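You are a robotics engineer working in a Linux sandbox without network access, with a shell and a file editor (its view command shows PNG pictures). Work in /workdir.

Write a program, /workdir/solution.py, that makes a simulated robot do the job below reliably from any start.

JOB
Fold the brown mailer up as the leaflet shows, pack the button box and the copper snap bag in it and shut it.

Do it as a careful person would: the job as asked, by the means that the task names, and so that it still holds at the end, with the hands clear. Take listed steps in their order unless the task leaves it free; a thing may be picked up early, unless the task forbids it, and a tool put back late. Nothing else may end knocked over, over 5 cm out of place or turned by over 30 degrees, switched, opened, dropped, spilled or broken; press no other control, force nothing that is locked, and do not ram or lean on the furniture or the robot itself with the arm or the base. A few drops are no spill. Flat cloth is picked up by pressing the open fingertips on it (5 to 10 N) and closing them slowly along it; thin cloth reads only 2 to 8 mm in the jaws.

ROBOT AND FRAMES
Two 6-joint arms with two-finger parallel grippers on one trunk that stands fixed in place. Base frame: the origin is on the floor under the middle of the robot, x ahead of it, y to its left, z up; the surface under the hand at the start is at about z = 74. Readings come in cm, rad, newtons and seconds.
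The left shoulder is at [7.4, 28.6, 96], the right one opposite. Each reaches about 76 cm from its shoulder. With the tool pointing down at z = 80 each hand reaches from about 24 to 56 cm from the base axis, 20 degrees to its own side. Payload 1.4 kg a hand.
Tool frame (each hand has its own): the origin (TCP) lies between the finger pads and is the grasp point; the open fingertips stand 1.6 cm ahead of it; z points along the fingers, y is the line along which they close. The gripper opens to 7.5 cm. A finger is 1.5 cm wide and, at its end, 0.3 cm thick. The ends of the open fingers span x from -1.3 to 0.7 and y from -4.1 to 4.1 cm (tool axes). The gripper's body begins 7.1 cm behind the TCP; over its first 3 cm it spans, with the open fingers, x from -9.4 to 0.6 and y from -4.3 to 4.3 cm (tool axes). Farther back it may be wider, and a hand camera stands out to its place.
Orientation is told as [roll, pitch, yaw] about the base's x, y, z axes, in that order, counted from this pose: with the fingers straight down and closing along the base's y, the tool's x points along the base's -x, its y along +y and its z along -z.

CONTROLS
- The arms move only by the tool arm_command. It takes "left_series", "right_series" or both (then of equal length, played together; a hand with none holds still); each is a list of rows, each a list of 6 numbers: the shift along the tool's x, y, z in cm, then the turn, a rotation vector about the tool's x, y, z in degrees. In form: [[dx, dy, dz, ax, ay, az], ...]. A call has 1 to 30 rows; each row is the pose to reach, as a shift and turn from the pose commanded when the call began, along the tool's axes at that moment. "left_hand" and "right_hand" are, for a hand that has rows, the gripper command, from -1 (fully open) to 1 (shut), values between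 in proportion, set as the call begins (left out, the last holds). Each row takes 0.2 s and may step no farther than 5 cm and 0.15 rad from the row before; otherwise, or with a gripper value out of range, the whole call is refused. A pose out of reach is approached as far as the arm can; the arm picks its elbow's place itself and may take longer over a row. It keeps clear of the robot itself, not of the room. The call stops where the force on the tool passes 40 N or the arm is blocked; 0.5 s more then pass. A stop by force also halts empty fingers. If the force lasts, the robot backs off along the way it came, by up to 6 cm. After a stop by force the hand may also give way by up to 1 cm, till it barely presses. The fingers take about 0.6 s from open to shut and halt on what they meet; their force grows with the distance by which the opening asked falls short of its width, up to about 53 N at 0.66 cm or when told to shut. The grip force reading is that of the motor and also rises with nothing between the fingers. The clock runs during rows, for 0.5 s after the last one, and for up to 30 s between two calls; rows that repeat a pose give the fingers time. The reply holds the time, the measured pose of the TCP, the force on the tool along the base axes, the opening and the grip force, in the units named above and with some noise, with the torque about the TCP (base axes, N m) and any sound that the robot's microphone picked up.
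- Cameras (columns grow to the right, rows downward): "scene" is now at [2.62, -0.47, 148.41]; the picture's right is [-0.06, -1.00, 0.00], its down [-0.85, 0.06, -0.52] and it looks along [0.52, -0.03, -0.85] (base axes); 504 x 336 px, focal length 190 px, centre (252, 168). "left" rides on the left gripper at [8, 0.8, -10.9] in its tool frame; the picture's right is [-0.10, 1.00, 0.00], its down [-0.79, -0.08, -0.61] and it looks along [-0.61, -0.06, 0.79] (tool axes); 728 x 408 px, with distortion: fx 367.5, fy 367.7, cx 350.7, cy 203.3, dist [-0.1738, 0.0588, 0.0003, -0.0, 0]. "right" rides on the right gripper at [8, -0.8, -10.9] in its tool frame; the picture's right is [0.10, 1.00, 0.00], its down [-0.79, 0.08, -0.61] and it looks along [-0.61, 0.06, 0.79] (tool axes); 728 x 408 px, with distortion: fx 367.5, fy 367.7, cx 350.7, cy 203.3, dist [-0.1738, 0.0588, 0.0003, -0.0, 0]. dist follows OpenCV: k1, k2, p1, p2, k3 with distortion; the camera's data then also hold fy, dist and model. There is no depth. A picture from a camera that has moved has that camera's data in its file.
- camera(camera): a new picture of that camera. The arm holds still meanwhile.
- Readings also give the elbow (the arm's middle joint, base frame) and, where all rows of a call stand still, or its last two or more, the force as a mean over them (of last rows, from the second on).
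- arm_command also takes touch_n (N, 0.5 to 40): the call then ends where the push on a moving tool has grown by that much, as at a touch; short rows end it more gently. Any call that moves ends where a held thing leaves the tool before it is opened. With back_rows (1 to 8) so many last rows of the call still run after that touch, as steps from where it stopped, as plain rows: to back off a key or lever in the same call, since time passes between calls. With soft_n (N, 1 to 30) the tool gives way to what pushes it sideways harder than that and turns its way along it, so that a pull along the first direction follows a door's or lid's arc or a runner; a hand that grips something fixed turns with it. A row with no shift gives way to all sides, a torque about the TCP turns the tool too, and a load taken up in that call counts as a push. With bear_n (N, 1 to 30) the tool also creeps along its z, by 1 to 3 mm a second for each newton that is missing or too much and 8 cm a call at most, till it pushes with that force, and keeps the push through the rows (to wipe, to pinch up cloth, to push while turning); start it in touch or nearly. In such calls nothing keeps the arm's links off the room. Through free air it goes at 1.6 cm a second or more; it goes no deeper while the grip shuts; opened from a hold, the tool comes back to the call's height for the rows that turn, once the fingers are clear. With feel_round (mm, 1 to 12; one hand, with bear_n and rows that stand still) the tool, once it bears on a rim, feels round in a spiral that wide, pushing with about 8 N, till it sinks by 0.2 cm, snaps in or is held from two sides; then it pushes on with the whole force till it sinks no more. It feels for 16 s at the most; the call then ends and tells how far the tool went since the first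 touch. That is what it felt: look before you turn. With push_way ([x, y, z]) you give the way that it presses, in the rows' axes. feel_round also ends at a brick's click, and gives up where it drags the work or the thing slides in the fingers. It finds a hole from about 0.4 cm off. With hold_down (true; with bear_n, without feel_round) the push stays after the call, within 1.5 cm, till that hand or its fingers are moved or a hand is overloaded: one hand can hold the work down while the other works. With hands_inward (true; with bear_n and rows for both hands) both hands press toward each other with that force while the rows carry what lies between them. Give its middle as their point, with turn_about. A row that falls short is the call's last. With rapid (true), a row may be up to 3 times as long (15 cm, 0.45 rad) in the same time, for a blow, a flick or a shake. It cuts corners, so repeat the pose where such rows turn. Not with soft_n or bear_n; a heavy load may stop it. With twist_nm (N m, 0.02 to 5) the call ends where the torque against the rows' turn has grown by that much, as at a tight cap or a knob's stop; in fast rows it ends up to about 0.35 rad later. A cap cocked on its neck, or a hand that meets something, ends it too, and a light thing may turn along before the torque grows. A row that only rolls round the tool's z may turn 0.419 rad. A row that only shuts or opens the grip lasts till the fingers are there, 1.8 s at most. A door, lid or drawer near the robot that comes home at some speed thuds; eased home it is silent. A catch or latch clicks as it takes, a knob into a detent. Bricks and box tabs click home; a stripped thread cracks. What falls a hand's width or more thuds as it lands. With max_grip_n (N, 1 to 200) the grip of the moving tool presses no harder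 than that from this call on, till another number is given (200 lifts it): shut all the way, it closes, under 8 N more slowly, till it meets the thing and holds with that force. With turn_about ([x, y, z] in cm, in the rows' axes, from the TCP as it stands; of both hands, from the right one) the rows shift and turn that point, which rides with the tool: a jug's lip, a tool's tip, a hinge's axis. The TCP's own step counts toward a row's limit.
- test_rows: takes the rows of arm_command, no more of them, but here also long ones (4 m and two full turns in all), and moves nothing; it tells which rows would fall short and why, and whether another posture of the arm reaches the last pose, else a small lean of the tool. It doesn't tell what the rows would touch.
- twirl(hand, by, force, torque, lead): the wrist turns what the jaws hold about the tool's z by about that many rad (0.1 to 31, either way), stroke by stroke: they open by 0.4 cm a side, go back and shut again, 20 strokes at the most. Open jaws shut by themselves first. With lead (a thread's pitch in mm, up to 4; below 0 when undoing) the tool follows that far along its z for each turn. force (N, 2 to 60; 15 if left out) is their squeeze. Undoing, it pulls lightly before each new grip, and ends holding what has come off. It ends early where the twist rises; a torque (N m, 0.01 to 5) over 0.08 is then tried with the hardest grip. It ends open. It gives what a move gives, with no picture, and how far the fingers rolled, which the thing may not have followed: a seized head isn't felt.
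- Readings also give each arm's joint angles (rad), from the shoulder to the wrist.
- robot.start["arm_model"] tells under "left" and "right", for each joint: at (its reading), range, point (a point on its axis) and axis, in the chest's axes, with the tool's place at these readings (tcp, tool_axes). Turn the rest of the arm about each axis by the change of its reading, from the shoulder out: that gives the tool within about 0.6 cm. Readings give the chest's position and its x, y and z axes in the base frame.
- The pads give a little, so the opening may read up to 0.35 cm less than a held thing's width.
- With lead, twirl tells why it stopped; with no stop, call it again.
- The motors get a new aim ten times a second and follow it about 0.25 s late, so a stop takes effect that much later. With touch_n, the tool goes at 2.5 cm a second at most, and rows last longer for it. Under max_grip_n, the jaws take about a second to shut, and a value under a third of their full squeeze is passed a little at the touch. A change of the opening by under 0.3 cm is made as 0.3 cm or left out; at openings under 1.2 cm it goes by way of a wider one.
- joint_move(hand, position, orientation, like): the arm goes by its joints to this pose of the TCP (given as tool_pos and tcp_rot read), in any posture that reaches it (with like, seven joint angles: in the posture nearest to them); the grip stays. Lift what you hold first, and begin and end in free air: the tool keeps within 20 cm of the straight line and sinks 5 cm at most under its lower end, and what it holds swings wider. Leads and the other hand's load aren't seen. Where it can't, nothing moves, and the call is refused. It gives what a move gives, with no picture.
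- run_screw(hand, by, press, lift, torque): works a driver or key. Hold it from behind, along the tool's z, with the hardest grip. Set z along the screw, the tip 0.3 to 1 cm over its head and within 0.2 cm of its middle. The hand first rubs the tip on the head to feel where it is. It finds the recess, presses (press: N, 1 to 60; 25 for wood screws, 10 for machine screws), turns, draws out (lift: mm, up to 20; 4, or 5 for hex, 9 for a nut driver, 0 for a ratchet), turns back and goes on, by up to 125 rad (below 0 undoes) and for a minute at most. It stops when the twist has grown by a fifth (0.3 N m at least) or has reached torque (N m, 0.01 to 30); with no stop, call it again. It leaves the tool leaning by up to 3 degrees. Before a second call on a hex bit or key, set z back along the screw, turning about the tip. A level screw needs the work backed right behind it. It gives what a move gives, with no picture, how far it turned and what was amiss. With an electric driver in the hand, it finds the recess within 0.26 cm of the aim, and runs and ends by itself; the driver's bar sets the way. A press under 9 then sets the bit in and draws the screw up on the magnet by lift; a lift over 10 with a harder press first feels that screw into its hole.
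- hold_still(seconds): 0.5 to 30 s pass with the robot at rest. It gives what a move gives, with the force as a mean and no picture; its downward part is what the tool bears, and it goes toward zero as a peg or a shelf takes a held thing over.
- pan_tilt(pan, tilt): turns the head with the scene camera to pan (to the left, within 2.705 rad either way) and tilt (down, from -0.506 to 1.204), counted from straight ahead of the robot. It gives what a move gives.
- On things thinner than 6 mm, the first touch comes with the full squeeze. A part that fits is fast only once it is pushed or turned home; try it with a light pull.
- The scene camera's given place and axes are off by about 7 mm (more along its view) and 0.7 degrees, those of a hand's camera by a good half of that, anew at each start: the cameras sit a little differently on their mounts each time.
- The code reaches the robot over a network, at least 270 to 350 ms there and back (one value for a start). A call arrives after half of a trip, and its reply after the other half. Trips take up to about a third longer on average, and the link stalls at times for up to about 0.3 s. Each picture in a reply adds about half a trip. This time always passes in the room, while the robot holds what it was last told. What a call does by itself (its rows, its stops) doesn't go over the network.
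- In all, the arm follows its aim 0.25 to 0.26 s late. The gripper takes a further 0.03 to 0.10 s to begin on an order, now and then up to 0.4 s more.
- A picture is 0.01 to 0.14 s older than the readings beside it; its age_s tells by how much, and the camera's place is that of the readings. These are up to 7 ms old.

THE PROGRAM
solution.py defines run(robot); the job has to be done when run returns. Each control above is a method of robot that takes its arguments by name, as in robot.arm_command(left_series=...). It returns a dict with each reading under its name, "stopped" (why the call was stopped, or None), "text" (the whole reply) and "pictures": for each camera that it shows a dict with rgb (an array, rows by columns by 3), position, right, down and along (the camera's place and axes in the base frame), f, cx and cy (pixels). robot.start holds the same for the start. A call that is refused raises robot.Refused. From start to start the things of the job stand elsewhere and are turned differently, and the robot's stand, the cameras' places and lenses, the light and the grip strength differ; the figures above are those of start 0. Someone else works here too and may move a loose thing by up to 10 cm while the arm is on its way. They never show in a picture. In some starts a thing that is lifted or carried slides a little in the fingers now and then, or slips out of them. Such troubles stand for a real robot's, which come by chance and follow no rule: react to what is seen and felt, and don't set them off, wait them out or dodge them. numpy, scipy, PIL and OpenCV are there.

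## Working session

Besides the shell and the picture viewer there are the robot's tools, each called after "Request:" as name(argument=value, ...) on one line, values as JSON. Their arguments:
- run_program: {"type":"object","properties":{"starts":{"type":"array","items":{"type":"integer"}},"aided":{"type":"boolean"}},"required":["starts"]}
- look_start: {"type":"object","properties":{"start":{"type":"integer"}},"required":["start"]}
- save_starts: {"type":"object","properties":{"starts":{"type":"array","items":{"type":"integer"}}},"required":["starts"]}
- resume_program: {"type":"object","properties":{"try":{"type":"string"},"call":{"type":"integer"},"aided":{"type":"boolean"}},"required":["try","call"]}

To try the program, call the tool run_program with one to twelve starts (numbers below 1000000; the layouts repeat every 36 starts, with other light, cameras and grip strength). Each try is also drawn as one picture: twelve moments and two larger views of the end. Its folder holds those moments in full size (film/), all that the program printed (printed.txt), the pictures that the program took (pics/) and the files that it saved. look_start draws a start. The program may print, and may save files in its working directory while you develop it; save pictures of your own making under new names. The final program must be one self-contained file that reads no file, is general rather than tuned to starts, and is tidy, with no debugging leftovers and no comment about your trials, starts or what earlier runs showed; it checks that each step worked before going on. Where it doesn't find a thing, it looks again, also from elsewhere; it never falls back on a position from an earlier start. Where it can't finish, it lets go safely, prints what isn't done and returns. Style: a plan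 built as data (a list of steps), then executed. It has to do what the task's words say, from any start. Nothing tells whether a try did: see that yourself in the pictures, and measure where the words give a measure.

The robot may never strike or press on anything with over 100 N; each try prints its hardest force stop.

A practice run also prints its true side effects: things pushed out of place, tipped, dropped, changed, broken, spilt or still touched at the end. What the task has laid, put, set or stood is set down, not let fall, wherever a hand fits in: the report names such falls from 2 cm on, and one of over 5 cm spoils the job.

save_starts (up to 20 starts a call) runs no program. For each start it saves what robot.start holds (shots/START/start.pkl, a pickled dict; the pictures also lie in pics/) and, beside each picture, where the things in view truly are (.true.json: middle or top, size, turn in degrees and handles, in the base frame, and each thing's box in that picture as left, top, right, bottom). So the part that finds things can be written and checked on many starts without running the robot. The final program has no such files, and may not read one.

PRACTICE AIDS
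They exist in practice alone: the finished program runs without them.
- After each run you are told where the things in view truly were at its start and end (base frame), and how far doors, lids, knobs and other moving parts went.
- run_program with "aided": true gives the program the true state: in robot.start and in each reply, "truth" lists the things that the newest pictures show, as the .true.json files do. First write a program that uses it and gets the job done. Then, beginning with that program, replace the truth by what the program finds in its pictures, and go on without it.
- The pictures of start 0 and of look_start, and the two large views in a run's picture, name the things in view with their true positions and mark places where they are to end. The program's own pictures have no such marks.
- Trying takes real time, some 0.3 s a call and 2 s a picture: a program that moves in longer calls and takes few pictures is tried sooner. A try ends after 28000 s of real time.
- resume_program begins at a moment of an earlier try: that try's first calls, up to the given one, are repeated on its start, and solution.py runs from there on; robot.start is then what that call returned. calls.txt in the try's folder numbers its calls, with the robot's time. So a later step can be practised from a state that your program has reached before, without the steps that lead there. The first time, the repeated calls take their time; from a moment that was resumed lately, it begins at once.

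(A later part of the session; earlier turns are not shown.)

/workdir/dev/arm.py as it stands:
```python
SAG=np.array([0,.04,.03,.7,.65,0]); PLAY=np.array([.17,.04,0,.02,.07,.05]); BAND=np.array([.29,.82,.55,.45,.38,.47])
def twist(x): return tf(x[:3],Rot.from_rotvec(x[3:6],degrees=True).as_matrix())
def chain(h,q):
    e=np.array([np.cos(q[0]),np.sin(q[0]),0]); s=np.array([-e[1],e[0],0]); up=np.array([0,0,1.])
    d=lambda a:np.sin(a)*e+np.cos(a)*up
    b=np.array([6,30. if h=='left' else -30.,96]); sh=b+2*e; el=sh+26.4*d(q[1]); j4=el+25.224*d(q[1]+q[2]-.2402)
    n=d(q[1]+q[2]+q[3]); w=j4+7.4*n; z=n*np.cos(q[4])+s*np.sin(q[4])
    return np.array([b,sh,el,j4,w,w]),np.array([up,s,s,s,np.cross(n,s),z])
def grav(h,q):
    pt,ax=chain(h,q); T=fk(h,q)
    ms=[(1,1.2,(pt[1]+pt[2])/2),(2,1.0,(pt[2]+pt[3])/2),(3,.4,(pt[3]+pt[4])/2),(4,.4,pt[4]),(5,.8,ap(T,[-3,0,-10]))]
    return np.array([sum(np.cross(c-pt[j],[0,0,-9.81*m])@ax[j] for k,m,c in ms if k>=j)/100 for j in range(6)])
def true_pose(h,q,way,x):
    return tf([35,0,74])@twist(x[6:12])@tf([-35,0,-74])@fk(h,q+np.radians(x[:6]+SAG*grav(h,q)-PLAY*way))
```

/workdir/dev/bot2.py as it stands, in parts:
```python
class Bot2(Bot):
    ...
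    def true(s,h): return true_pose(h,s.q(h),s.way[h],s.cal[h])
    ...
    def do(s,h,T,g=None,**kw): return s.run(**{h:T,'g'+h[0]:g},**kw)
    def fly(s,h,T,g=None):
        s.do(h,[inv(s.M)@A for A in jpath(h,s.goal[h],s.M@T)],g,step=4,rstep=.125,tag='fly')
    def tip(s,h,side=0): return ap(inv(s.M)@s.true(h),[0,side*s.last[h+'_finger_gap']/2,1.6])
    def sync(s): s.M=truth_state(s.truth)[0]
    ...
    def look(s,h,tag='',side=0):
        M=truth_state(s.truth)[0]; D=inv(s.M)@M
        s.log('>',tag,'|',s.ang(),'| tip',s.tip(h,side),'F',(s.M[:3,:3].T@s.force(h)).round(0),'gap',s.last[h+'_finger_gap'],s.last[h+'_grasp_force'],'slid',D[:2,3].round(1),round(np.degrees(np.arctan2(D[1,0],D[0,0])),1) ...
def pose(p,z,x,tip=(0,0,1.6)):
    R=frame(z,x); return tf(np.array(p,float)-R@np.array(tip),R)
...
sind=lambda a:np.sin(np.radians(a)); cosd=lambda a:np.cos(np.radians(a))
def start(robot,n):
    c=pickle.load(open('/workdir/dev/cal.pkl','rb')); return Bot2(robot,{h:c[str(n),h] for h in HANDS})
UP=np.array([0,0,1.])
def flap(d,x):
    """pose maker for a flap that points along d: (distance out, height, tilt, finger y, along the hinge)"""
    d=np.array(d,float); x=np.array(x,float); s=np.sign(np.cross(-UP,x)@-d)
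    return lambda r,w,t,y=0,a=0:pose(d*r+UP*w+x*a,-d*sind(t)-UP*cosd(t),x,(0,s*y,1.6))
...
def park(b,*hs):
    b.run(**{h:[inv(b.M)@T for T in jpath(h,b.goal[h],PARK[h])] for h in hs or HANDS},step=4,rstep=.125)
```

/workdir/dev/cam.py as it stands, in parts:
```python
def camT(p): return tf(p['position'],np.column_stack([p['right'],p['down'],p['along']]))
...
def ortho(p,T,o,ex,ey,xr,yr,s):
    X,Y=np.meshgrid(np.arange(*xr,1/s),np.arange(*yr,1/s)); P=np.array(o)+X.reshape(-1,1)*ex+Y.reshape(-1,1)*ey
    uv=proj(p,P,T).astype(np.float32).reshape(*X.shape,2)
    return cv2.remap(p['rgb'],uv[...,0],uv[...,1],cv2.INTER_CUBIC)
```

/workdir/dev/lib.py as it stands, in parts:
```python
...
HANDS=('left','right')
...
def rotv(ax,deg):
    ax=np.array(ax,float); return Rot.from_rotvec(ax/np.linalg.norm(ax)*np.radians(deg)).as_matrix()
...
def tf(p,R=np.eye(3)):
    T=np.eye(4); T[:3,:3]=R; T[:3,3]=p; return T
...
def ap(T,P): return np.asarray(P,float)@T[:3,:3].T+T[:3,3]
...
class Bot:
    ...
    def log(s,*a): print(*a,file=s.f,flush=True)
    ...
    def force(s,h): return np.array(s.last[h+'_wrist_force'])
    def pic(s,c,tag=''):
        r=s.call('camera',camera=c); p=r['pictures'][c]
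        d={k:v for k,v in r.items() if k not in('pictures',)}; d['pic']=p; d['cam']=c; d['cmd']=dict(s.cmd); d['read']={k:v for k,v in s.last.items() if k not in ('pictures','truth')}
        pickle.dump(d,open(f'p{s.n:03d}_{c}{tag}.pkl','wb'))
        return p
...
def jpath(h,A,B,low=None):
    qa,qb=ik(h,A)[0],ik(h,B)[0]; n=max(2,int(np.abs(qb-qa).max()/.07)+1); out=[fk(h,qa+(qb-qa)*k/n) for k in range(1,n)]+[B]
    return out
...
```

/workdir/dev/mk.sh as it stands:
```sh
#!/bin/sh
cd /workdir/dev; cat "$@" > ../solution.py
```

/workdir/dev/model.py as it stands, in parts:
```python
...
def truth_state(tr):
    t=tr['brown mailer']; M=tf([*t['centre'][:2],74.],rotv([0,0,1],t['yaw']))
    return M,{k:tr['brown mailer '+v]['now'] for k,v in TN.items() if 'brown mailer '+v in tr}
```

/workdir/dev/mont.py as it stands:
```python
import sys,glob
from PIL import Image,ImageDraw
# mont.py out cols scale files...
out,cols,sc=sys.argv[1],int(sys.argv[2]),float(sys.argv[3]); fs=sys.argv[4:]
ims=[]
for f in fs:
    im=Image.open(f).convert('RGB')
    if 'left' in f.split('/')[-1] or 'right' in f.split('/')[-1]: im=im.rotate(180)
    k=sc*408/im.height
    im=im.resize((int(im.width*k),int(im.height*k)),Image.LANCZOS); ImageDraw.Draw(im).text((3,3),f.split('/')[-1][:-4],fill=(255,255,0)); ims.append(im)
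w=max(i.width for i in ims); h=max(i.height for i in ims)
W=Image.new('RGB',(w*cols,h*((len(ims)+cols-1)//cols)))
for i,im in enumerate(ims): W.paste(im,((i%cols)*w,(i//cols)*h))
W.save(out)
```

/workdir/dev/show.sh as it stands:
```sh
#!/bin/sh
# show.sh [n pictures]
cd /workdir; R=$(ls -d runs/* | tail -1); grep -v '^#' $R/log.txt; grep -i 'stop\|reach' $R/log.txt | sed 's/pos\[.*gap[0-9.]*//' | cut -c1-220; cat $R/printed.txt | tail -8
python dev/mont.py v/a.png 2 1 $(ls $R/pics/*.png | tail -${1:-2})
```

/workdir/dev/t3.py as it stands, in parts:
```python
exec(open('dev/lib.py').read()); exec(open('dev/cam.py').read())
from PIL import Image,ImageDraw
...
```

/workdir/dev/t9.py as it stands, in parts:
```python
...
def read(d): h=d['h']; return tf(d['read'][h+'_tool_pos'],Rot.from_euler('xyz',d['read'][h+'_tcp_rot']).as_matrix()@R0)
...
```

View /workdir/v/a.png

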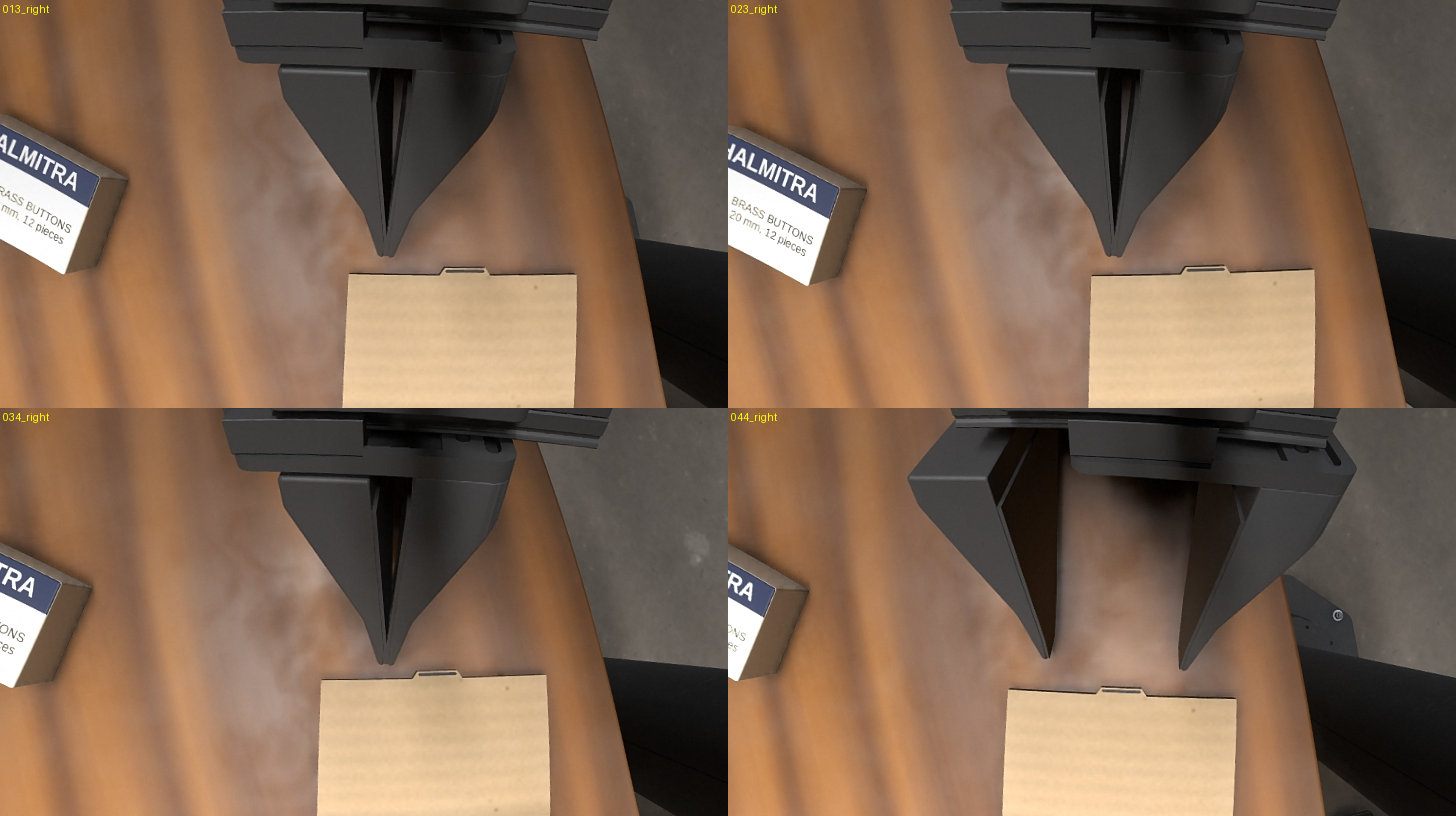

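```bash
cd /workdir; grep '^#' runs/025_start21/log.txt | sed -n 3,30p | cut -c1-200; python - <<'E'
import pickle
s=pickle.load(open('shots/21/start.pkl','rb'))
print([k for k in s]); print(s['text'][:3000])
E
```

```text
#3 t7.5 fly l pos[37.7   6.91 78.55] err[-0.11  0.52  0.15] rerr[ 0.73 -0.05  0.17] F[-4.2  2.   1. ] gap0.0 
#4 t9.9  l pos[37.55  6.79 75.79] err[0.47 0.06 2.7 ] rerr[-0.5  -0.4   0.21] F[-2.2  4.  12.6] gap0.0 
#5 t15.4 fly r pos[ 31.29 -22.69  77.49] err[ 0.25 -0.22  0.07] rerr[-0.63 -0.6   0.19] F[ 0.4 -0.9  3.2] gap0.0 
#6 t17.4  r pos[ 31.56 -22.78  75.87] err[-0.19 -0.02  1.42] rerr[ 0.58  0.26 -0.21] F[-9.8 -1.9 27.9] gap0.0 
#7 t19.3  r pos[ 31.54 -22.58  75.92] err[-0.09 -1.49  1.23] rerr[-0.06  0.76 -1.9 ] F[-1.8 -0.5  3.3] gap0.99 stopped in row 4 (right hand): the force on the tool passed its limit at 40 N (t
#8 t21.4  r pos[ 32.07 -22.47  75.89] err[-0.04 -2.18  1.61] rerr[ 0.47 -0.17 -2.6 ] F[-1.1 -1.2  2. ] gap0.0 stopped in row 7 (right hand): the force on the tool passed its limit at 40 N (t
#9 t23.4  r pos[ 32.28 -22.34  75.93] err[-0.02 -3.26  1.64] rerr[ 0.42 -0.45 -3.75] F[-0.5 -0.8  1.5] gap0.0 stopped in row 6 (right hand): the force on the tool passed its limit at 40 N (t
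#11 t26.7  r pos[ 32.56 -18.97  76.77] err[-0.5   0.18 -0.35] rerr[0.28 1.12 0.06] F[-0.4 -0.5 -3.4] gap0.0 
#12 t28.4  r pos[ 31.18 -23.85  76.36] err[-0.08  0.19 -0.11] rerr[-0.29 -0.11  0.32] F[-1.   2.1  2. ] gap0.0 
#13 t29.6 fly r pos[ 31.65 -22.8   77.27] err[ 0.09 -0.09 -0.15] rerr[-0.9  -0.04  0.  ] F[ 0.2 -1.7  1.2] gap0.0 
#14 t31.1  r pos[ 31.51 -22.74  76.55] err[-0.17  0.11  2.22] rerr[-0.33  0.5  -0.04] F[-0.9 -0.3  1.4] gap0.0 stopped in row 3 (right hand): the force on the tool passed its limit at 40 N (t
#15 t33.5  r pos[ 31.99 -22.69  76.61] err[ 0.62 -1.59  2.29] rerr[-0.38 -0.02 -2.55] F[0.  0.1 4.3] gap0.0 stopped in row 7 (right hand): the force on the tool passed its limit at 46 N (t
#16 t35.6  r pos[ 32.28 -22.65  76.39] err[ 0.52 -2.45  2.11] rerr[-1.19  0.28 -3.97] F[-0.1  0.3  2. ] gap0.0 stopped in row 7 (right hand): the force on the tool passed its limit at 45 N (t
#17 t37.8  r pos[ 32.66 -22.59  76.11] err[ 0.05 -3.54  1.65] rerr[-3.09  1.6  -5.48] F[ 0.4 -0.4  1.5] gap0.0 stopped in row 7 (right hand): the force on the tool passed its limit at 44 N (t
#19 t40.4  r pos[ 32.82 -21.03  76.44] err[ 0.17 -1.98 -0.13] rerr[-1.76  0.19 -3.02] F[-0.9  0.2  0.9] gap0.0 stopped in row 6 (right hand): the force on the tool passed its limit at 40 N (t
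#20 t41.9  r pos[ 31.23 -23.79  76.6 ] err[-0.    0.28  0.17] rerr[-0.07 -0.31  0.34] F[-1.4  2.7  3.4] gap0.0 
#21 t43.3 fly r pos[ 31.46 -22.68  77.87] err[ 0.11 -0.04 -0.13] rerr[ 0.55 -0.15  0.26] F[ 1.7 -2.3 -2.6] gap0.0 
#22 t45.5  r pos[ 31.18 -22.66  75.69] err[-0.67  0.18  2.11] rerr[ 4.85  1.46 -1.41] F[-12.8 -14.4  26. ] gap0.0 
#23 t47.1  r pos[ 30.94 -22.32  76.01] err[-0.52 -1.17  2.48] rerr[ 5.49  1.88 -2.7 ] F[-0.9 -0.4  1.7] gap0.0 stopped in row 4 (right hand): the force on the tool passed its limit at 48 N (t
#24 t49.3  r pos[ 31.08 -22.03  76.01] err[-1.42 -1.79  2.37] rerr[ 5.61  3.02 -3.71] F[-1.  -0.6  1.2] gap0.0 stopped in row 7 (right hand): the force on the tool passed its limit at 50 N (t
#25 t51.5  r pos[ 31.29 -21.81  76.  ] err[-1.53 -2.78  2.33] rerr[ 5.69  3.97 -5.07] F[-0.1 -0.2  1.2] gap0.0 stopped in row 7 (right hand): the force on the tool passed its limit at 45 N (t
#27 t54.5  r pos[ 33.17 -19.07  76.97] err[-0.28 -0.03 -0.46] rerr[-0.22  0.32 -0.15] F[-0.2 -1.1 -2.8] gap0.0 
#28 t56.2  r pos[ 31.7  -23.97  76.74] err[ 0.15 -0.03 -0.19] rerr[-1.01 -0.68 -0.17] F[-1.3  2.3  3.3] gap0.0 
#29 t58.0 fly r pos[ 28.99 -22.25  77.2 ] err[ 0.33 -0.07 -0.28] rerr[-1.17 -0.05 -0.02] F[1.8 0.1 0.3] gap4.9 
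#30 t60.2  r pos[ 29.1  -22.25  76.04] err[-0.24  0.16  2.47] rerr[ 0.84  0.4  -0.17] F[ 0.9 -1.3  1.6] gap4.9 stopped in row 6 (right hand): the force on the tool passed its limit at 47 N (t
#31 t62.0  r pos[ 29.16 -22.22  75.88] err[-0.36 -1.55  2.47] rerr[ 0.41 -0.31 -0.34] F[-0.4 -0.5  0.8] gap4.9 stopped in row 5 (right hand): the force on the tool passed its limit at 47 N (t
#32 t63.9  r pos[ 29.29 -22.17  75.88] err[ 0.07 -2.59  2.48] rerr[ 0.28 -1.17 -1.03] F[-0.6 -2.   1.2] gap4.9 stopped in row 5 (right hand): the force on the tool passed its limit at 44 N (t
#33 t65.8  r pos[ 29.48 -22.17  75.91] err[-0.39 -3.73  2.45] rerr[ 0.22 -0.67 -2.25] F[-0.7 -1.   0.7] gap4.9 stopped in row 5 (right hand): the force on the tool passed its limit at 40 N (t
['stopped', 'text', 't', 'left_tool_pos', 'left_tcp_rot', 'left_wrist_force', 'left_wrist_torque', 'left_finger_gap', 'left_grasp_force', 'left_joint angles', 'left_elbow', 'right_tool_pos', 'right_tcp_rot', 'right_wrist_force', 'right_wrist_torque', 'right_finger_gap', 'right_grasp_force', 'right_joint angles', 'right_elbow', 'chest position', 'chest axes', 'head pan, tilt', 'pictures', 'arm_model']
t: 0.0
left_tool_pos: [26.55, 46.32, 98.28]
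left_tcp_rot: [0.012, -0.002, 0.005]
left_wrist_force: [0.3, -0.4, 0.3]
left_wrist_torque: [0.03, -0.01, 0.01]
left_finger_gap: 7.49
left_grasp_force: 0.0
left_joint angles: [-0.574, 0.091, 0.0, 1.719, 1.323, 1.581, -0.569]
left_elbow: [9.7, 32.37, 122.29]
right_tool_pos: [34.77, -18.48, 95.22]
right_tcp_rot: [0.009, -0.002, 0.002]
right_wrist_force: [0.3, -0.4, -0.3]
right_wrist_torque: [0.02, -0.01, -0.01]
right_finger_gap: 7.49
right_grasp_force: 0.0
right_joint angles: [0.332, 0.304, 0.0, 1.585, 1.25, 1.562, 0.33]
right_elbow: [15.3, -26.8, 121.21]
chest position: [0.01, 0.02, 95.99]
chest axes: [[1.0, -0.0004, 0.0], [0.0004, 1.0, 0.0], [0.0, 0.0, 1.0]]
head pan, tilt: [-0.134, 1.066]
```

```bash
cd /workdir; cat lay.py; cat dev/cam.py; ls v; python - <<'E'
import json
d=json.load(open('shots/21/pics/000_scene.true.json'))
for t in (d if isinstance(d,list) else d.get('things',d)):
    if 'mailer' not in t['name'] or t['name']=='brown mailer' or 'inside' in t['name'] or 'lid'==t['name'][-3:]: print(t)
E
```

```text
import json,pickle,numpy as np
names=set()
for s in range(36):
    T={}
    for c in ['scene','left','right']:
        for t in json.load(open(f'shots/{s}/pics/000_{c}.true.json'))['things']: T[t['name']]=t
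    names|=set(T)
    d=pickle.load(open(f'shots/{s}/start.pkl','rb'))
    m=T.get('brown mailer',{}); b=T.get('button box',{}); g=T.get('copper snap bag',{})
    print(s,m.get('centre'),m.get('yaw'),'| box',b.get('centre'),b.get('yaw'),'| bag',g.get('centre'),g.get('yaw'), round(d['pictures']['scene']['f']),d['left_tool_pos'],d['right_tool_pos'],d['head pan, tilt'])
print(names)
def camT(p): return tf(p['position'],np.column_stack([p['right'],p['down'],p['along']]))
def camK(p): return np.array([[p['f'],0,p['cx']],[0,p.get('fy',p['f']),p['cy']],[0,0,1.]]),np.array(p.get('dist',np.zeros(5)),float)
def proj(p,P,T=None):
    T=camT(p) if T is None else T
    Q=ap(inv(T),np.atleast_2d(P)); K,D=camK(p); x=Q[:,:2]/Q[:,2:]; r2=(x*x).sum(1,keepdims=True)
    x=x*(1+D[0]*r2+D[1]*r2*r2); return x*[K[0,0],K[1,1]]+K[:2,2]
def rays(p,uv):
    K,D=camK(p); x=cv2.undistortPointsIter(np.array(uv,float).reshape(-1,1,2),K,D,None,None,(3,30,1e-9)).reshape(-1,2); return np.c_[x,np.ones(len(x))]
def ortho(p,T,o,ex,ey,xr,yr,s):
    X,Y=np.meshgrid(np.arange(*xr,1/s),np.arange(*yr,1/s)); P=np.array(o)+X.reshape(-1,1)*ex+Y.reshape(-1,1)*ey
    uv=proj(p,P,T).astype(np.float32).reshape(*X.shape,2)
    return cv2.remap(p['rgb'],uv[...,0],uv[...,1],cv2.INTER_CUBIC)
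a.png
b.png
{'name': 'brown mailer', 'centre': [36.0, 1.3, 74.1], 'size': [17.6, 10.3, 0.3], 'yaw': -105.0, 'tilt': 0, 'foot_top_z': [74.0, 74.3], 'box': [209, 172, 261, 203]}
{'name': 'button box', 'centre': [47.9, -27.6, 74.9], 'size': [7.5, 4.5, 1.8], 'yaw': 140.0, 'tilt': 0, 'foot_top_z': [74.0, 75.8], 'box': [295, 141, 311, 161]}
{'name': 'brown mailer inside', 'top': [36.4, 1.2, 74.3], 'size': [13.2, 7.6], 'yaw': -105.0}
{'name': 'copper snap bag', 'centre': [57.6, 23.5, 74.9], 'size': [5.1, 8.8, 1.7], 'yaw': 25.0, 'tilt': 1, 'foot_top_z': [73.9, 75.8], 'box': [166, 137, 187, 154]}
{'name': 'brown mailer lid', 'centre': [51.7, -2.9, 74.1], 'moves': 'turns', 'axis': [-0.26, -0.97, 0.0], 'pivot': [46.9, -1.6, 74.1], 'now': -0.0, 'shut_open': [90.0, 0.0], 'box': [221, 139, 262, 163]}
```

```bash
cd /workdir; cat > dev/lay2.py <<'E'
exec(open('dev/lib.py').read()+open('dev/cam.py').read()+open('dev/model.py').read())
import json
tiles=[]
for s in range(36):
    d=pickle.load(open(f'shots/{s}/start.pkl','rb')); p=d['pictures']['scene']
    im=ortho(p,camT(p),[0,0,74],np.array([0,-1.,0]),np.array([-1.,0,0]),(-65,65),(-95,-5),2.2)
    im=np.ascontiguousarray(im)
    c=lambda x,y:(int((65-y)*2.2),int((95-x)*2.2))
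    cv2.circle(im,c(38,0),int(23*2.2),(0,255,0),1); cv2.circle(im,c(38,0),2,(0,255,0),-1)
    cv2.putText(im,str(s),(3,14),0,.5,(255,255,0),1); tiles.append(im)
cv2.imwrite('v/a.png',np.vstack([np.hstack(tiles[i:i+6]) for i in range(0,36,6)])[...,::-1])
E
python dev/lay2.py
```

```text
(no output)
```

View /workdir/v/a.png

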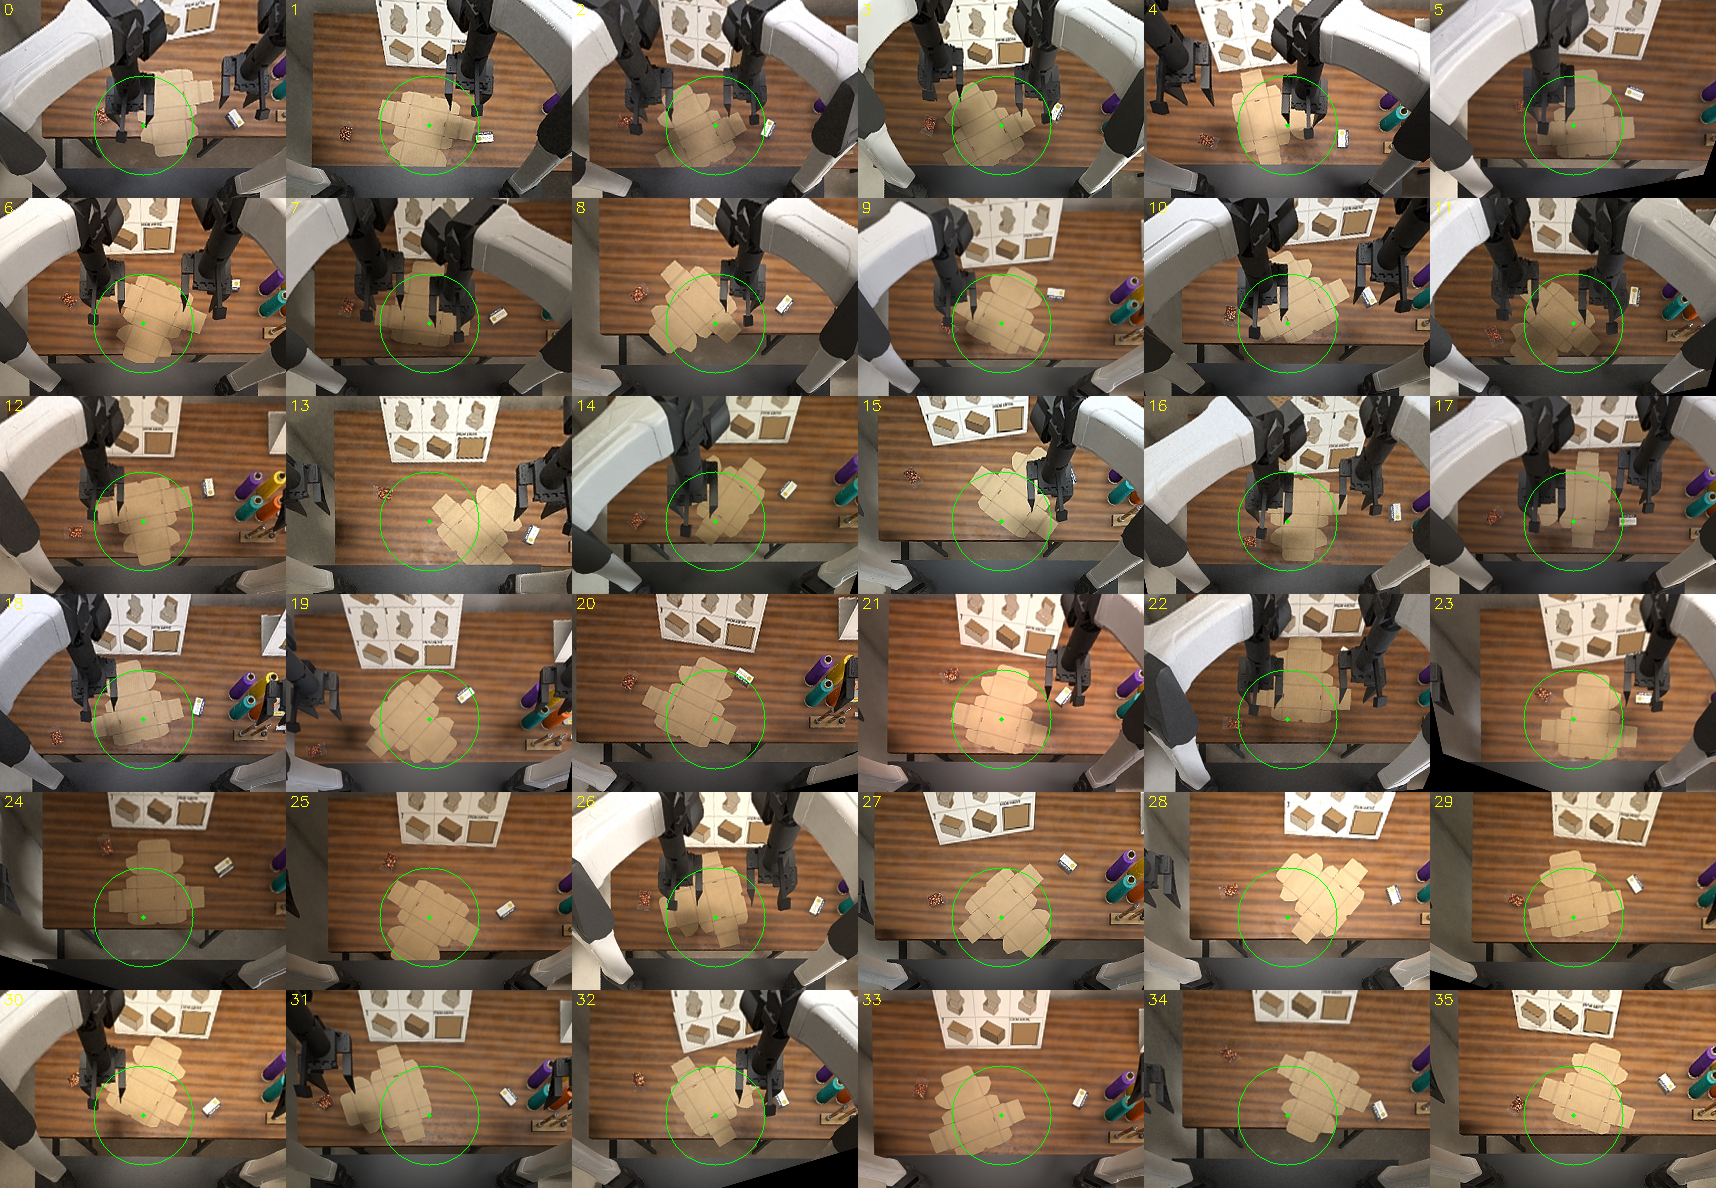

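```bash
cd /workdir; cat > dev/e9.py <<'E'
def yaw(M): return np.degrees(np.arctan2(M[1,0],M[0,0]))
def drag(b,G,press,step,gain):
    M0=truth_state(b.truth)[0]; b.M=np.eye(4); da=np.clip(gain*((yaw(G)-yaw(M0)+180)%360-180),-70,70)
    c0=ap(M0,[0,2,0]); dc=(ap(G,[0,2,0])-c0)*gain
    def P(h,k,w):
        s=1 if h=='left' else -1
        return pose(c0+dc*k+rotv(UP,da*(k-.5))@[0,9.5*s,0]+UP*w,[.3,-.3*s,-1],[-1,0,0])
    b.run(**{h:jpath(h,b.goal[h],P(h,0,3)) for h in HANDS},gl=1,gr=1,step=4,rstep=.125)
    b.run(**{h:P(h,0,press) for h in HANDS},step=1)
    t0={h:b.tip(h) for h in HANDS}
    b.run(**{h:[P(h,k,press) for k in np.linspace(0,1,7)[1:]] for h in HANDS},step=step)
    t1={h:b.tip(h) for h in HANDS}; F=[b.force(h) for h in HANDS]
    b.run(**{h:tf([0,0,3])@b.true(h) for h in HANDS})
    M1=truth_state(b.truth)[0]; az=lambda t:np.degrees(np.arctan2(*(t['left']-t['right'])[1::-1]))
    b.log('> asked',dc,round(da),'fingers',(t1['left']+t1['right']-t0['left']-t0['right'])/2,round(az(t1)-az(t0)),'card',ap(M1,[0,2,0])-c0,round((yaw(M1)-yaw(M0)+180)%360-180),F)
def run(robot):
    b=start(robot,21)
    park(b); b.pic('scene'); G=tf([41,8,74],rotv(UP,180))
    drag(b,G,-1.5,1,1); drag(b,G,-.6,1,1.3); drag(b,G,-2.5,2,1.3)
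    park(b); b.pic('scene'); b.sync(); b.log(b.M)
    h='right'; R=flap([0,1,0],[1,0,0]); F=flap([0,-1,0],[1,0,0])
    b.fly('left',F(0,3,20),1); b.do('left',F(0,-2.5,20),step=1); b.look('left','hold')
    for t,d in ((15,1.5),(25,2.5),(15,2.5)):
        b.fly(h,R(27.6,2.5,t,-3.75),-1); b.do(h,R(27.6,-.25,t,-3.75),step=.7); b.look(h,'down',-1)
        b.do(h,R(26.75-d,-.25,t,-3.75),step=.6); b.look(h,f'pushed {t} {d}',-1)
        A=lambda a:R(5.17+(21.58-d)*cosd(a),(21.58-d)*sind(a),t+a,-3.75)
        b.do(h,[A(a) for a in (2,4,7)],step=3); b.look(h,'7',-1)
        b.do(h,[A(a) for a in (9,11)],step=3); b.look(h,'11',-1)
        b.do(h,R(29,4,t,-3.75)); b.look(h,'free',-1); b.sync()
E
sh dev/mk.sh lib.py model.py arm.py bot2.py e9.py
```

```text
(no output)
```

Request:
run_program(starts=[21], aided=true)

```text
start 21: the program ran to its end; ended at 79 s after 36 calls; force stops 0; side effects: order box is still touched; picture: runs/026_start21/film.png
truly, at the start (base frame, cm): brown mailer middle [36.0, 1.3, 74.1], turned -105.0 degrees; button box middle [47.9, -27.6, 74.9], turned 140.0 degrees; brown mailer inside top [36.4, 1.2, 74.3], turned -105.0 degrees; copper snap bag middle [57.6, 23.5, 74.9], turned 25.0 degrees; brown mailer right inner wall middle [31.2, -16.7, 74.1], turned to -0.0 degrees (shut 90.0, open 0.0); brown mailer right wall top middle [32.1, -13.5, 74.1], turned to -0.0 degrees (shut 90.0, open 0.0); brown mailer right outer wall middle [32.9, -10.2, 74.1], turned to -0.0 degrees (shut 90.0, open 0.0); brown mailer right back ear middle [41.0, -11.2, 74.1], turned to 0.0 degrees (shut 90.0, open 0.0); brown mailer right front ear middle [25.4, -7.0, 74.1], turned to -0.0 degrees (shut 90.0, open 0.0); brown mailer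 right lid wing middle [49.1, -12.5, 74.1], turned to 0.0 degrees (shut 90.0, open 0.0); brown mailer back wall middle [43.9, -0.8, 74.1], turned to -0.0 degrees (shut 90.0, open 0.0); brown mailer front wall middle [28.1, 3.4, 74.1], turned to 0.0 degrees (shut 90.0, open 0.0); brown mailer lid middle [51.7, -2.9, 74.1], turned to -0.0 degrees (shut 90.0, open 0.0); brown mailer tuck flap middle [59.1, -4.8, 74.1], turned to -0.0 degrees (shut 90.0, open 0.0); brown mailer left back ear middle [46.5, 9.6, 74.1], turned to 0.0 degrees (shut 90.0, open 0.0); brown mailer left outer wall middle [39.0, 12.8, 74.1], turned to -0.0 degrees (shut 90.0, open 0.0)
truly, at the end (base frame, cm): brown mailer middle [43.8, 5.7, 74.1], turned -158.0 degrees; button box middle [47.9, -27.6, 74.9], turned 140.0 degrees; brown mailer inside top [44.0, 5.3, 74.3], turned -158.0 degrees; copper snap bag middle [59.1, 23.7, 74.9], turned 52.0 degrees; brown mailer tuck flap middle [52.8, -16.5, 74.2], turned to 1.1 degrees (shut 90.0, open 0.0); brown mailer front wall middle [40.7, 13.3, 74.2], turned to 0.3 degrees (shut 90.0, open 0.0); brown mailer back wall middle [46.9, -1.9, 74.2], turned to 0.2 degrees (shut 90.0, open 0.0); brown mailer lid middle [49.9, -9.4, 74.2], turned to -0.4 degrees (shut 90.0, open 0.0); brown mailer right outer wall middle [32.8, 1.2, 74.2], turned to 0.1 degrees (shut 90.0, open 0.0); brown mailer left outer wall middle [54.8, 10.2, 74.2], turned to 0.1 degrees (shut 90.0, open 0.0); brown mailer right front ear middle [30.8, 9.1, 74.2], turned to 0.1 degrees (shut 90.0, open 0.0); brown mailer left front ear middle [50.7, 17.2, 74.2], turned to 0.5 degrees (shut 90.0, open 0.0); brown mailer right back ear middle [36.9, -5.8, 74.2], turned to 0.3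 degrees (shut 90.0, open 0.0); brown mailer left back ear middle [56.8, 2.3, 74.2], turned to 0.7 degrees (shut 90.0, open 0.0); brown mailer left lid wing middle [59.1, -5.6, 74.2], turned to 0.5 degrees (shut 90.0, open 0.0); brown mailer right wall top middle [29.6, 0.0, 74.2], turned to -0.0 degrees (shut 90.0, open 0.0)
truly, parts that move: brown mailer right inner wall turns from 90 (shut) to 0 (open) degrees: -0 at the start, -0 to -0 on the way, 0 at the end; brown mailer right wall top turns from 90 (shut) to 0 (open) degrees: -0 at the start, -0.1 to -0 on the way, -0 at the end; brown mailer right outer wall turns from 90 (shut) to 0 (open) degrees: -0 at the start, -0 to 0.2 on the way, 0.1 at the end; brown mailer right back ear turns from 90 (shut) to 0 (open) degrees: 0 at the start, 0 to 0.3 on the way, 0.3 at the end; brown mailer right front ear turns from 90 (shut) to 0 (open) degrees: -0 at the start, -0 to 0.1 on the way, 0.1 at the end; brown mailer right lid wing turns from 90 (shut) to 0 (open) degrees: 0 at the start, 0 to 0.2 on the way, 0.2 at the end; brown mailer back wall turns from 90 (shut) to 0 (open) degrees: -0 at the start, -0.1 to 4.4 on the way, 0.2 at the end; brown mailer front wall turns from 90 (shut) to 0 (open) degrees: 0 at the start, 0 to 0.3 on the way, 0.3 at the end
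```

```bash
sh /workdir/dev/show.sh 2
```

```text
> asked [3.07 5.22 0.  ] -70 fingers [ 2.31  4.68 -0.  ] -49 card [4.   1.43 0.  ] -25 [array([-9.3,  3.7, 16.1]), array([ 0. , -2.7,  4.1])]
> asked [-1.21  4.92  0.  ] -65 fingers [-0.89  4.58  0.01] -58 card [2.84 1.99 0.  ] -24 [array([-5.9, -0.5,  4.9]), array([4.2, 0.8, 1.3])]
> asked [-4.91  2.34  0.  ] -34 fingers [-2.38  1.6   0.12] -15 card [-0.5   0.16  0.  ] -3 [array([-8.6,  0.3, 16. ]), array([ 6.8, -1.4,  4.4])]
[[-0.92  0.39  0.   43.5 ]
 [-0.39 -0.92  0.    6.2 ]
 [ 0.    0.    1.   74.  ]
 [ 0.    0.    0.    1.  ]]
> hold | bearL=1 fearL=1 | tip [0.07 0.33 0.05] F [ 2. -7. 13.] gap 0.0 40.8 slid [-0.1  0.4] -0.0
LIMIT fly right -15.01755965833921 [135.59  35.46 -15.02   3.28  72.59 104.43]
LIMIT  right -13.284110687200354 [135.27  32.35  -9.33   6.3   72.59 104.41]
> down | bearL=1 fearL=0 wingL=0 | tip [ 0.64 27.4  -1.27] F [ 1.  1. -1.] gap 7.49 0.1 slid [-0.1  0.4] -0.0
LIMIT  right -6.852069730349356 [132.8   37.22   9.35  12.05  72.44 106.98]
> pushed 15 1.5 | bearL=1 fearL=0 wingL=0 | tip [-2.02 27.33  1.58] F [-3.  4.  3.] gap 7.49 0.0 slid [-0.1  0.4] -0.0
LIMIT  right -16.576347027428987 [134.99  35.08 -16.58   2.38  65.65 104.37]
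> 7 | bearL=1 fearL=0 wingL=0 | tip [ 0.02 25.03  2.6 ] F [ 1. -1. -1.] gap 7.49 0.0 slid [-0.   0.4] -0.0
LIMIT  right -26.86409594661177 [136.42  36.23 -26.86  -0.19  61.82 102.74]
> 11 | bearL=1 fearL=0 wingL=0 | tip [-0.84 25.08  3.5 ] F [ 0. -1. -2.] gap 7.49 0.0 slid [-0.   0.4] -0.0
LIMIT  right -26.69943518147756 [137.04  37.05 -25.62   1.3   72.69 102.94]
> free | bearL=1 fearL=0 wingL=0 | tip [-0.24 28.96  3.64] F [ 1. -1. -0.] gap 7.49 0.0 slid [-0.   0.4] -0.0
LIMIT fly right -39.38679169286472 [139.34  34.8  -39.39   0.19  63.29  99.71]
LIMIT  right -37.90517569021708 [139.36  31.76 -34.44   3.1   63.15  99.64]
> down | bearL=1 fearL=0 wingL=0 | tip [ 0.81 27.3  -0.25] F [ 1. -1.  4.] gap 7.49 0.1 slid [-0.1  0. ] -0.0
LIMIT  right -31.10979714212965 [135.91  31.8  -16.     4.68  62.75 103.4 ]
> pushed 25 2.5 | bearL=1 fearL=0 wingL=0 | tip [ 1.42 26.49 -0.84] F [3. 4. 1.] gap 7.49 0.1 slid [-0.1  0. ] -0.0
LIMIT  right -34.88129612156838 [137.66  33.82 -34.88  -0.31  56.17 100.29]
> 7 | bearL=1 fearL=0 wingL=0 | tip [ 0.18 25.96  2.49] F [-2.  2. -1.] gap 7.49 0.2 slid [-0.1  0. ] -0.0
LIMIT  right -46.14293874961517 [139.01  34.7  -46.14  -3.14  52.47  98.3 ]
> 11 | bearL=1 fearL=0 wingL=0 | tip [-0.2  23.89  2.98] F [ 5. -2. -1.] gap 7.49 0.1 slid [-0.1  0. ] -0.0
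LIMIT  right -51.988857272485895 [140.74  36.34 -51.99  -2.03  63.34  98.13]
> free | bearL=1 fearL=0 wingL=0 | tip [-0.47 28.97  3.37] F [ 2. -1. -2.] gap 7.49 0.1 slid [-0.1  0. ] -0.0
LIMIT fly right -19.45680176943084 [136.07  35.44 -19.46   3.22  72.76 103.94]
LIMIT  right -17.735358813828576 [135.74  32.34 -13.8    6.18  72.76 104.02]
> down | bearL=1 fearL=0 wingL=0 | tip [-0.21 27.58  0.27] F [ 1. -0.  1.] gap 7.49 0.1 slid [0.  0.1] -0.0
LIMIT  right -11.350929618567086 [132.23  35.34   5.5   10.24  72.55 107.66]
> pushed 15 2.5 | back=1 lid=1 bearL=1 fearL=0 wingL=0 | tip [ 0.18 26.63  0.12] F [2. 4. 2.] gap 7.49 0.2 slid [0.  0.1] -0.0
LIMIT  right -16.331141235277812 [134.44  34.95 -16.33   2.74  65.64 104.97]
> 7 | back=3 lid=3 bearL=1 fearL=0 wingL=0 | tip [ 0.52 26.31  1.42] F [ 0.  2. -2.] gap 7.49 0.0 slid [0.  0.1] -0.0
LIMIT  right -26.13388377840517 [135.87  36.03 -26.13   0.27  61.76 103.34]
> 11 | back=4 lid=4 tuck=1 bearL=1 fearL=0 wingL=0 | tip [-1.2  26.53  4.1 ] F [-2.  4. -2.] gap 7.49 0.1 slid [0.  0.1] -0.0
LIMIT  right -30.267889811646235 [137.51  37.02 -30.27   1.21  72.72 102.45]
> free | tuck=1 bearL=1 fearL=0 wingL=0 | tip [ 0.91 28.73  2.78] F [-1. -1. -3.] gap 7.49 0.0 slid [0.  0.1] -1.0
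```

```bash
cd /workdir; cat > dev/e9.py <<'E'
def yaw(M): return np.degrees(np.arctan2(M[1,0],M[0,0]))
def wrap(a): return (a+180)%360-180
K1,K2,K3,K4=((13.25,-5.45),(.7,-.7)),((13.25,5.45),(.7,.7)),((9.8,11.8),(1,.1)),((7.4,21),(.8,.6))
def mir(K): return tuple((-a,b) for a,b in K)
PAIRS=[(K1,mir(K2)),(K2,mir(K1)),(K3,mir(K3)),(K1,mir(K4)),(K4,mir(K1))]
PAIRS+=[p[::-1] for p in PAIRS]
def cage(b,G):
    M0=truth_state(b.truth)[0]; b.M=np.eye(4); da=wrap(yaw(G)-yaw(M0))
    Mk=lambda k:tf(M0[:3,3]*(1-k)+G[:3,3]*k,rotv(UP,yaw(M0)+da*k))
    def P(h,K,k,out,w):
        s=1 if h=='left' else -1
        return pose(ap(Mk(k),[*(np.array(K[0])+out*np.array(K[1])),w]),[.3,-.15*s,-1],[-1,0,0])
    def cost(pair):
        c=0
        for k in (0,1):
            d=P('left',pair[0],k,0,0)[:3,3]-P('right',pair[1],k,0,0)[:3,3]; c=max(c,abs(np.degrees(np.arctan2(d[0],d[1]))))
        return c
    pair=min(PAIRS,key=cost); b.log('> pair',pair,cost(pair)); K=dict(zip(HANDS,pair))
    b.run(**{h:jpath(h,b.goal[h],P(h,K[h],0,2.2,3)) for h in HANDS},gl=1,gr=1,step=4,rstep=.125)
    b.run(**{h:[P(h,K[h],0,2.2,-.3),P(h,K[h],0,.9,-.3)] for h in HANDS},step=1); b.look('left'); b.look('right')
    for ks in ((0,.5),(.5,1)):
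        b.run(**{h:[P(h,K[h],k,.9,-.3) for k in np.linspace(*ks,8)[1:]] for h in HANDS},step=3); b.look('left'); b.look('right')
    b.run(**{h:P(h,K[h],1,2,3) for h in HANDS})
    M1=truth_state(b.truth)[0]; b.log('> at',M1[:2,3],yaw(M1))
def run(robot):
    b=start(robot,21)
    park(b); b.pic('scene'); G=tf([40,7,74],rotv(UP,180))
    cage(b,G)
    park(b); b.pic('scene'); b.sync()
    h='right'; R=flap([0,1,0],[1,0,0]); F=flap([0,-1,0],[1,0,0])
    b.fly('left',F(0,3,20),1); b.do('left',F(0,-2.5,20),step=1); b.look('left','hold')
    for t,d in ((15,1.5),(25,2.5),(15,2.5)):
        b.fly(h,R(27.6,2.5,t,-3.75),-1); b.do(h,R(27.6,-.25,t,-3.75),step=.7); b.look(h,'down',-1)
        b.do(h,R(26.75-d,-.25,t,-3.75),step=.6); b.look(h,f'pushed {t} {d}',-1)
        A=lambda a:R(5.17+(21.58-d)*cosd(a),(21.58-d)*sind(a),t+a,-3.75)
        b.do(h,[A(a) for a in (2,4,7)],step=3); b.look(h,'7',-1)
        b.do(h,[A(a) for a in (9,11)],step=3); b.look(h,'11',-1)
        b.do(h,R(29,4,t,-3.75)); b.look(h,'free',-1); b.sync()
E
sh dev/mk.sh lib.py model.py arm.py bot2.py e9.py
```

```text
(no output)
```

Request:
run_program(starts=[21], aided=true)

```text
start 21: the program ran to its end; ended at 61 s after 29 calls; force stops 0; side effects: order box is still touched; picture: runs/027_start21/film.png
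truly, at the start (base frame, cm): brown mailer middle [36.0, 1.3, 74.1], turned -105.0 degrees; button box middle [47.9, -27.6, 74.9], turned 140.0 degrees; brown mailer inside top [36.4, 1.2, 74.3], turned -105.0 degrees; copper snap bag middle [57.6, 23.5, 74.9], turned 25.0 degrees; brown mailer right inner wall middle [31.2, -16.7, 74.1], turned to -0.0 degrees (shut 90.0, open 0.0); brown mailer right wall top middle [32.1, -13.5, 74.1], turned to -0.0 degrees (shut 90.0, open 0.0); brown mailer right outer wall middle [32.9, -10.2, 74.1], turned to -0.0 degrees (shut 90.0, open 0.0); brown mailer right back ear middle [41.0, -11.2, 74.1], turned to 0.0 degrees (shut 90.0, open 0.0); brown mailer right front ear middle [25.4, -7.0, 74.1], turned to -0.0 degrees (shut 90.0, open 0.0); brown mailer right lid wing middle [49.1, -12.5, 74.1], turned to 0.0 degrees (shut 90.0, open 0.0); brown mailer back wall middle [43.9, -0.8, 74.1], turned to -0.0 degrees (shut 90.0, open 0.0); brown mailer front wall middle [28.1, 3.4, 74.1], turned to 0.0 degrees (shut 90.0, open 0.0); brown mailer lid middle [51.7, -2.9, 74.1], turned to -0.0 degrees (shut 90.0, open 0.0); brown mailer tuck flap middle [59.1, -4.8, 74.1], turned to -0.0 degrees (shut 90.0, open 0.0); brown mailer left back ear middle [46.5, 9.6, 74.1], turned to 0.0 degrees (shut 90.0, open 0.0); brown mailer left outer wall middle [39.0, 12.8, 74.1], turned to -0.0 degrees (shut 90.0, open 0.0)
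truly, at the end (base frame, cm): brown mailer middle [42.3, -0.7, 74.1], turned -140.0 degrees; button box middle [47.9, -27.6, 74.9], turned 140.0 degrees; brown mailer inside top [42.6, -1.0, 74.3], turned -140.0 degrees; brown mailer right lid wing middle [45.0, -19.5, 74.2], turned to 0.1 degrees (shut 90.0, open 0.0); brown mailer lid middle [52.7, -13.1, 74.2], turned to -0.0 degrees (shut 90.0, open 0.0); brown mailer front wall middle [37.1, 5.6, 74.2], turned to 0.0 degrees (shut 90.0, open 0.0); brown mailer tuck flap middle [57.6, -19.0, 74.2], turned to 0.0 degrees (shut 90.0, open 0.0); brown mailer back wall middle [47.5, -7.0, 74.2], turned to 0.0 degrees (shut 90.0, open 0.0); brown mailer left outer wall middle [51.4, 7.0, 74.2], turned to 0.1 degrees (shut 90.0, open 0.0); brown mailer right outer wall middle [33.1, -8.3, 74.2], turned to 0.0 degrees (shut 90.0, open 0.0); brown mailer left front ear middle [45.4, 12.4, 74.2], turned to 0.1 degrees (shut 90.0, open 0.0); brown mailer right back ear middle [39.2, -13.7, 74.2], turned to 0.0 degrees (shut 90.0, open 0.0); brown mailer right front ear middle [28.9, -1.3, 74.2], turned to 0.0 degrees (shut 90.0, open 0.0); brown mailer left back ear middle [55.7, 0.0, 74.2], turned to 0.1 degrees (shut 90.0, open 0.0); brown mailer left wall top middle [54.0, 9.1, 74.2], turned to -0.1 degrees (shut 90.0, open 0.0); brown mailer right wall top middle [30.5, -10.4, 74.2], turned to -0.0 degrees (shut 90.0, open 0.0)
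truly, parts that move: brown mailer right inner wall turns from 90 (shut) to 0 (open) degrees: -0 at the start, -0 to 0.1 on the way, 0.1 at the end; brown mailer right wall top turns from 90 (shut) to 0 (open) degrees: -0 at the start, -0 to -0 on the way, -0 at the end; brown mailer right outer wall turns from 90 (shut) to 0 (open) degrees: -0 at the start, -0 to -0 on the way, 0 at the end; brown mailer right back ear turns from 90 (shut) to 0 (open) degrees: 0 at the start, 0 to 0 on the way, 0 at the end; brown mailer right front ear turns from 90 (shut) to 0 (open) degrees: -0 at the start, -0 to -0 on the way, 0 at the end; brown mailer right lid wing turns from 90 (shut) to 0 (open) degrees: 0 at the start, 0 to 0.1 on the way, 0.1 at the end; brown mailer back wall turns from 90 (shut) to 0 (open) degrees: -0 at the start, -0 to -0 on the way, 0 at the end; brown mailer front wall turns from 90 (shut) to 0 (open) degrees: 0 at the start, 0 to 0 on the way, 0 at the end
```

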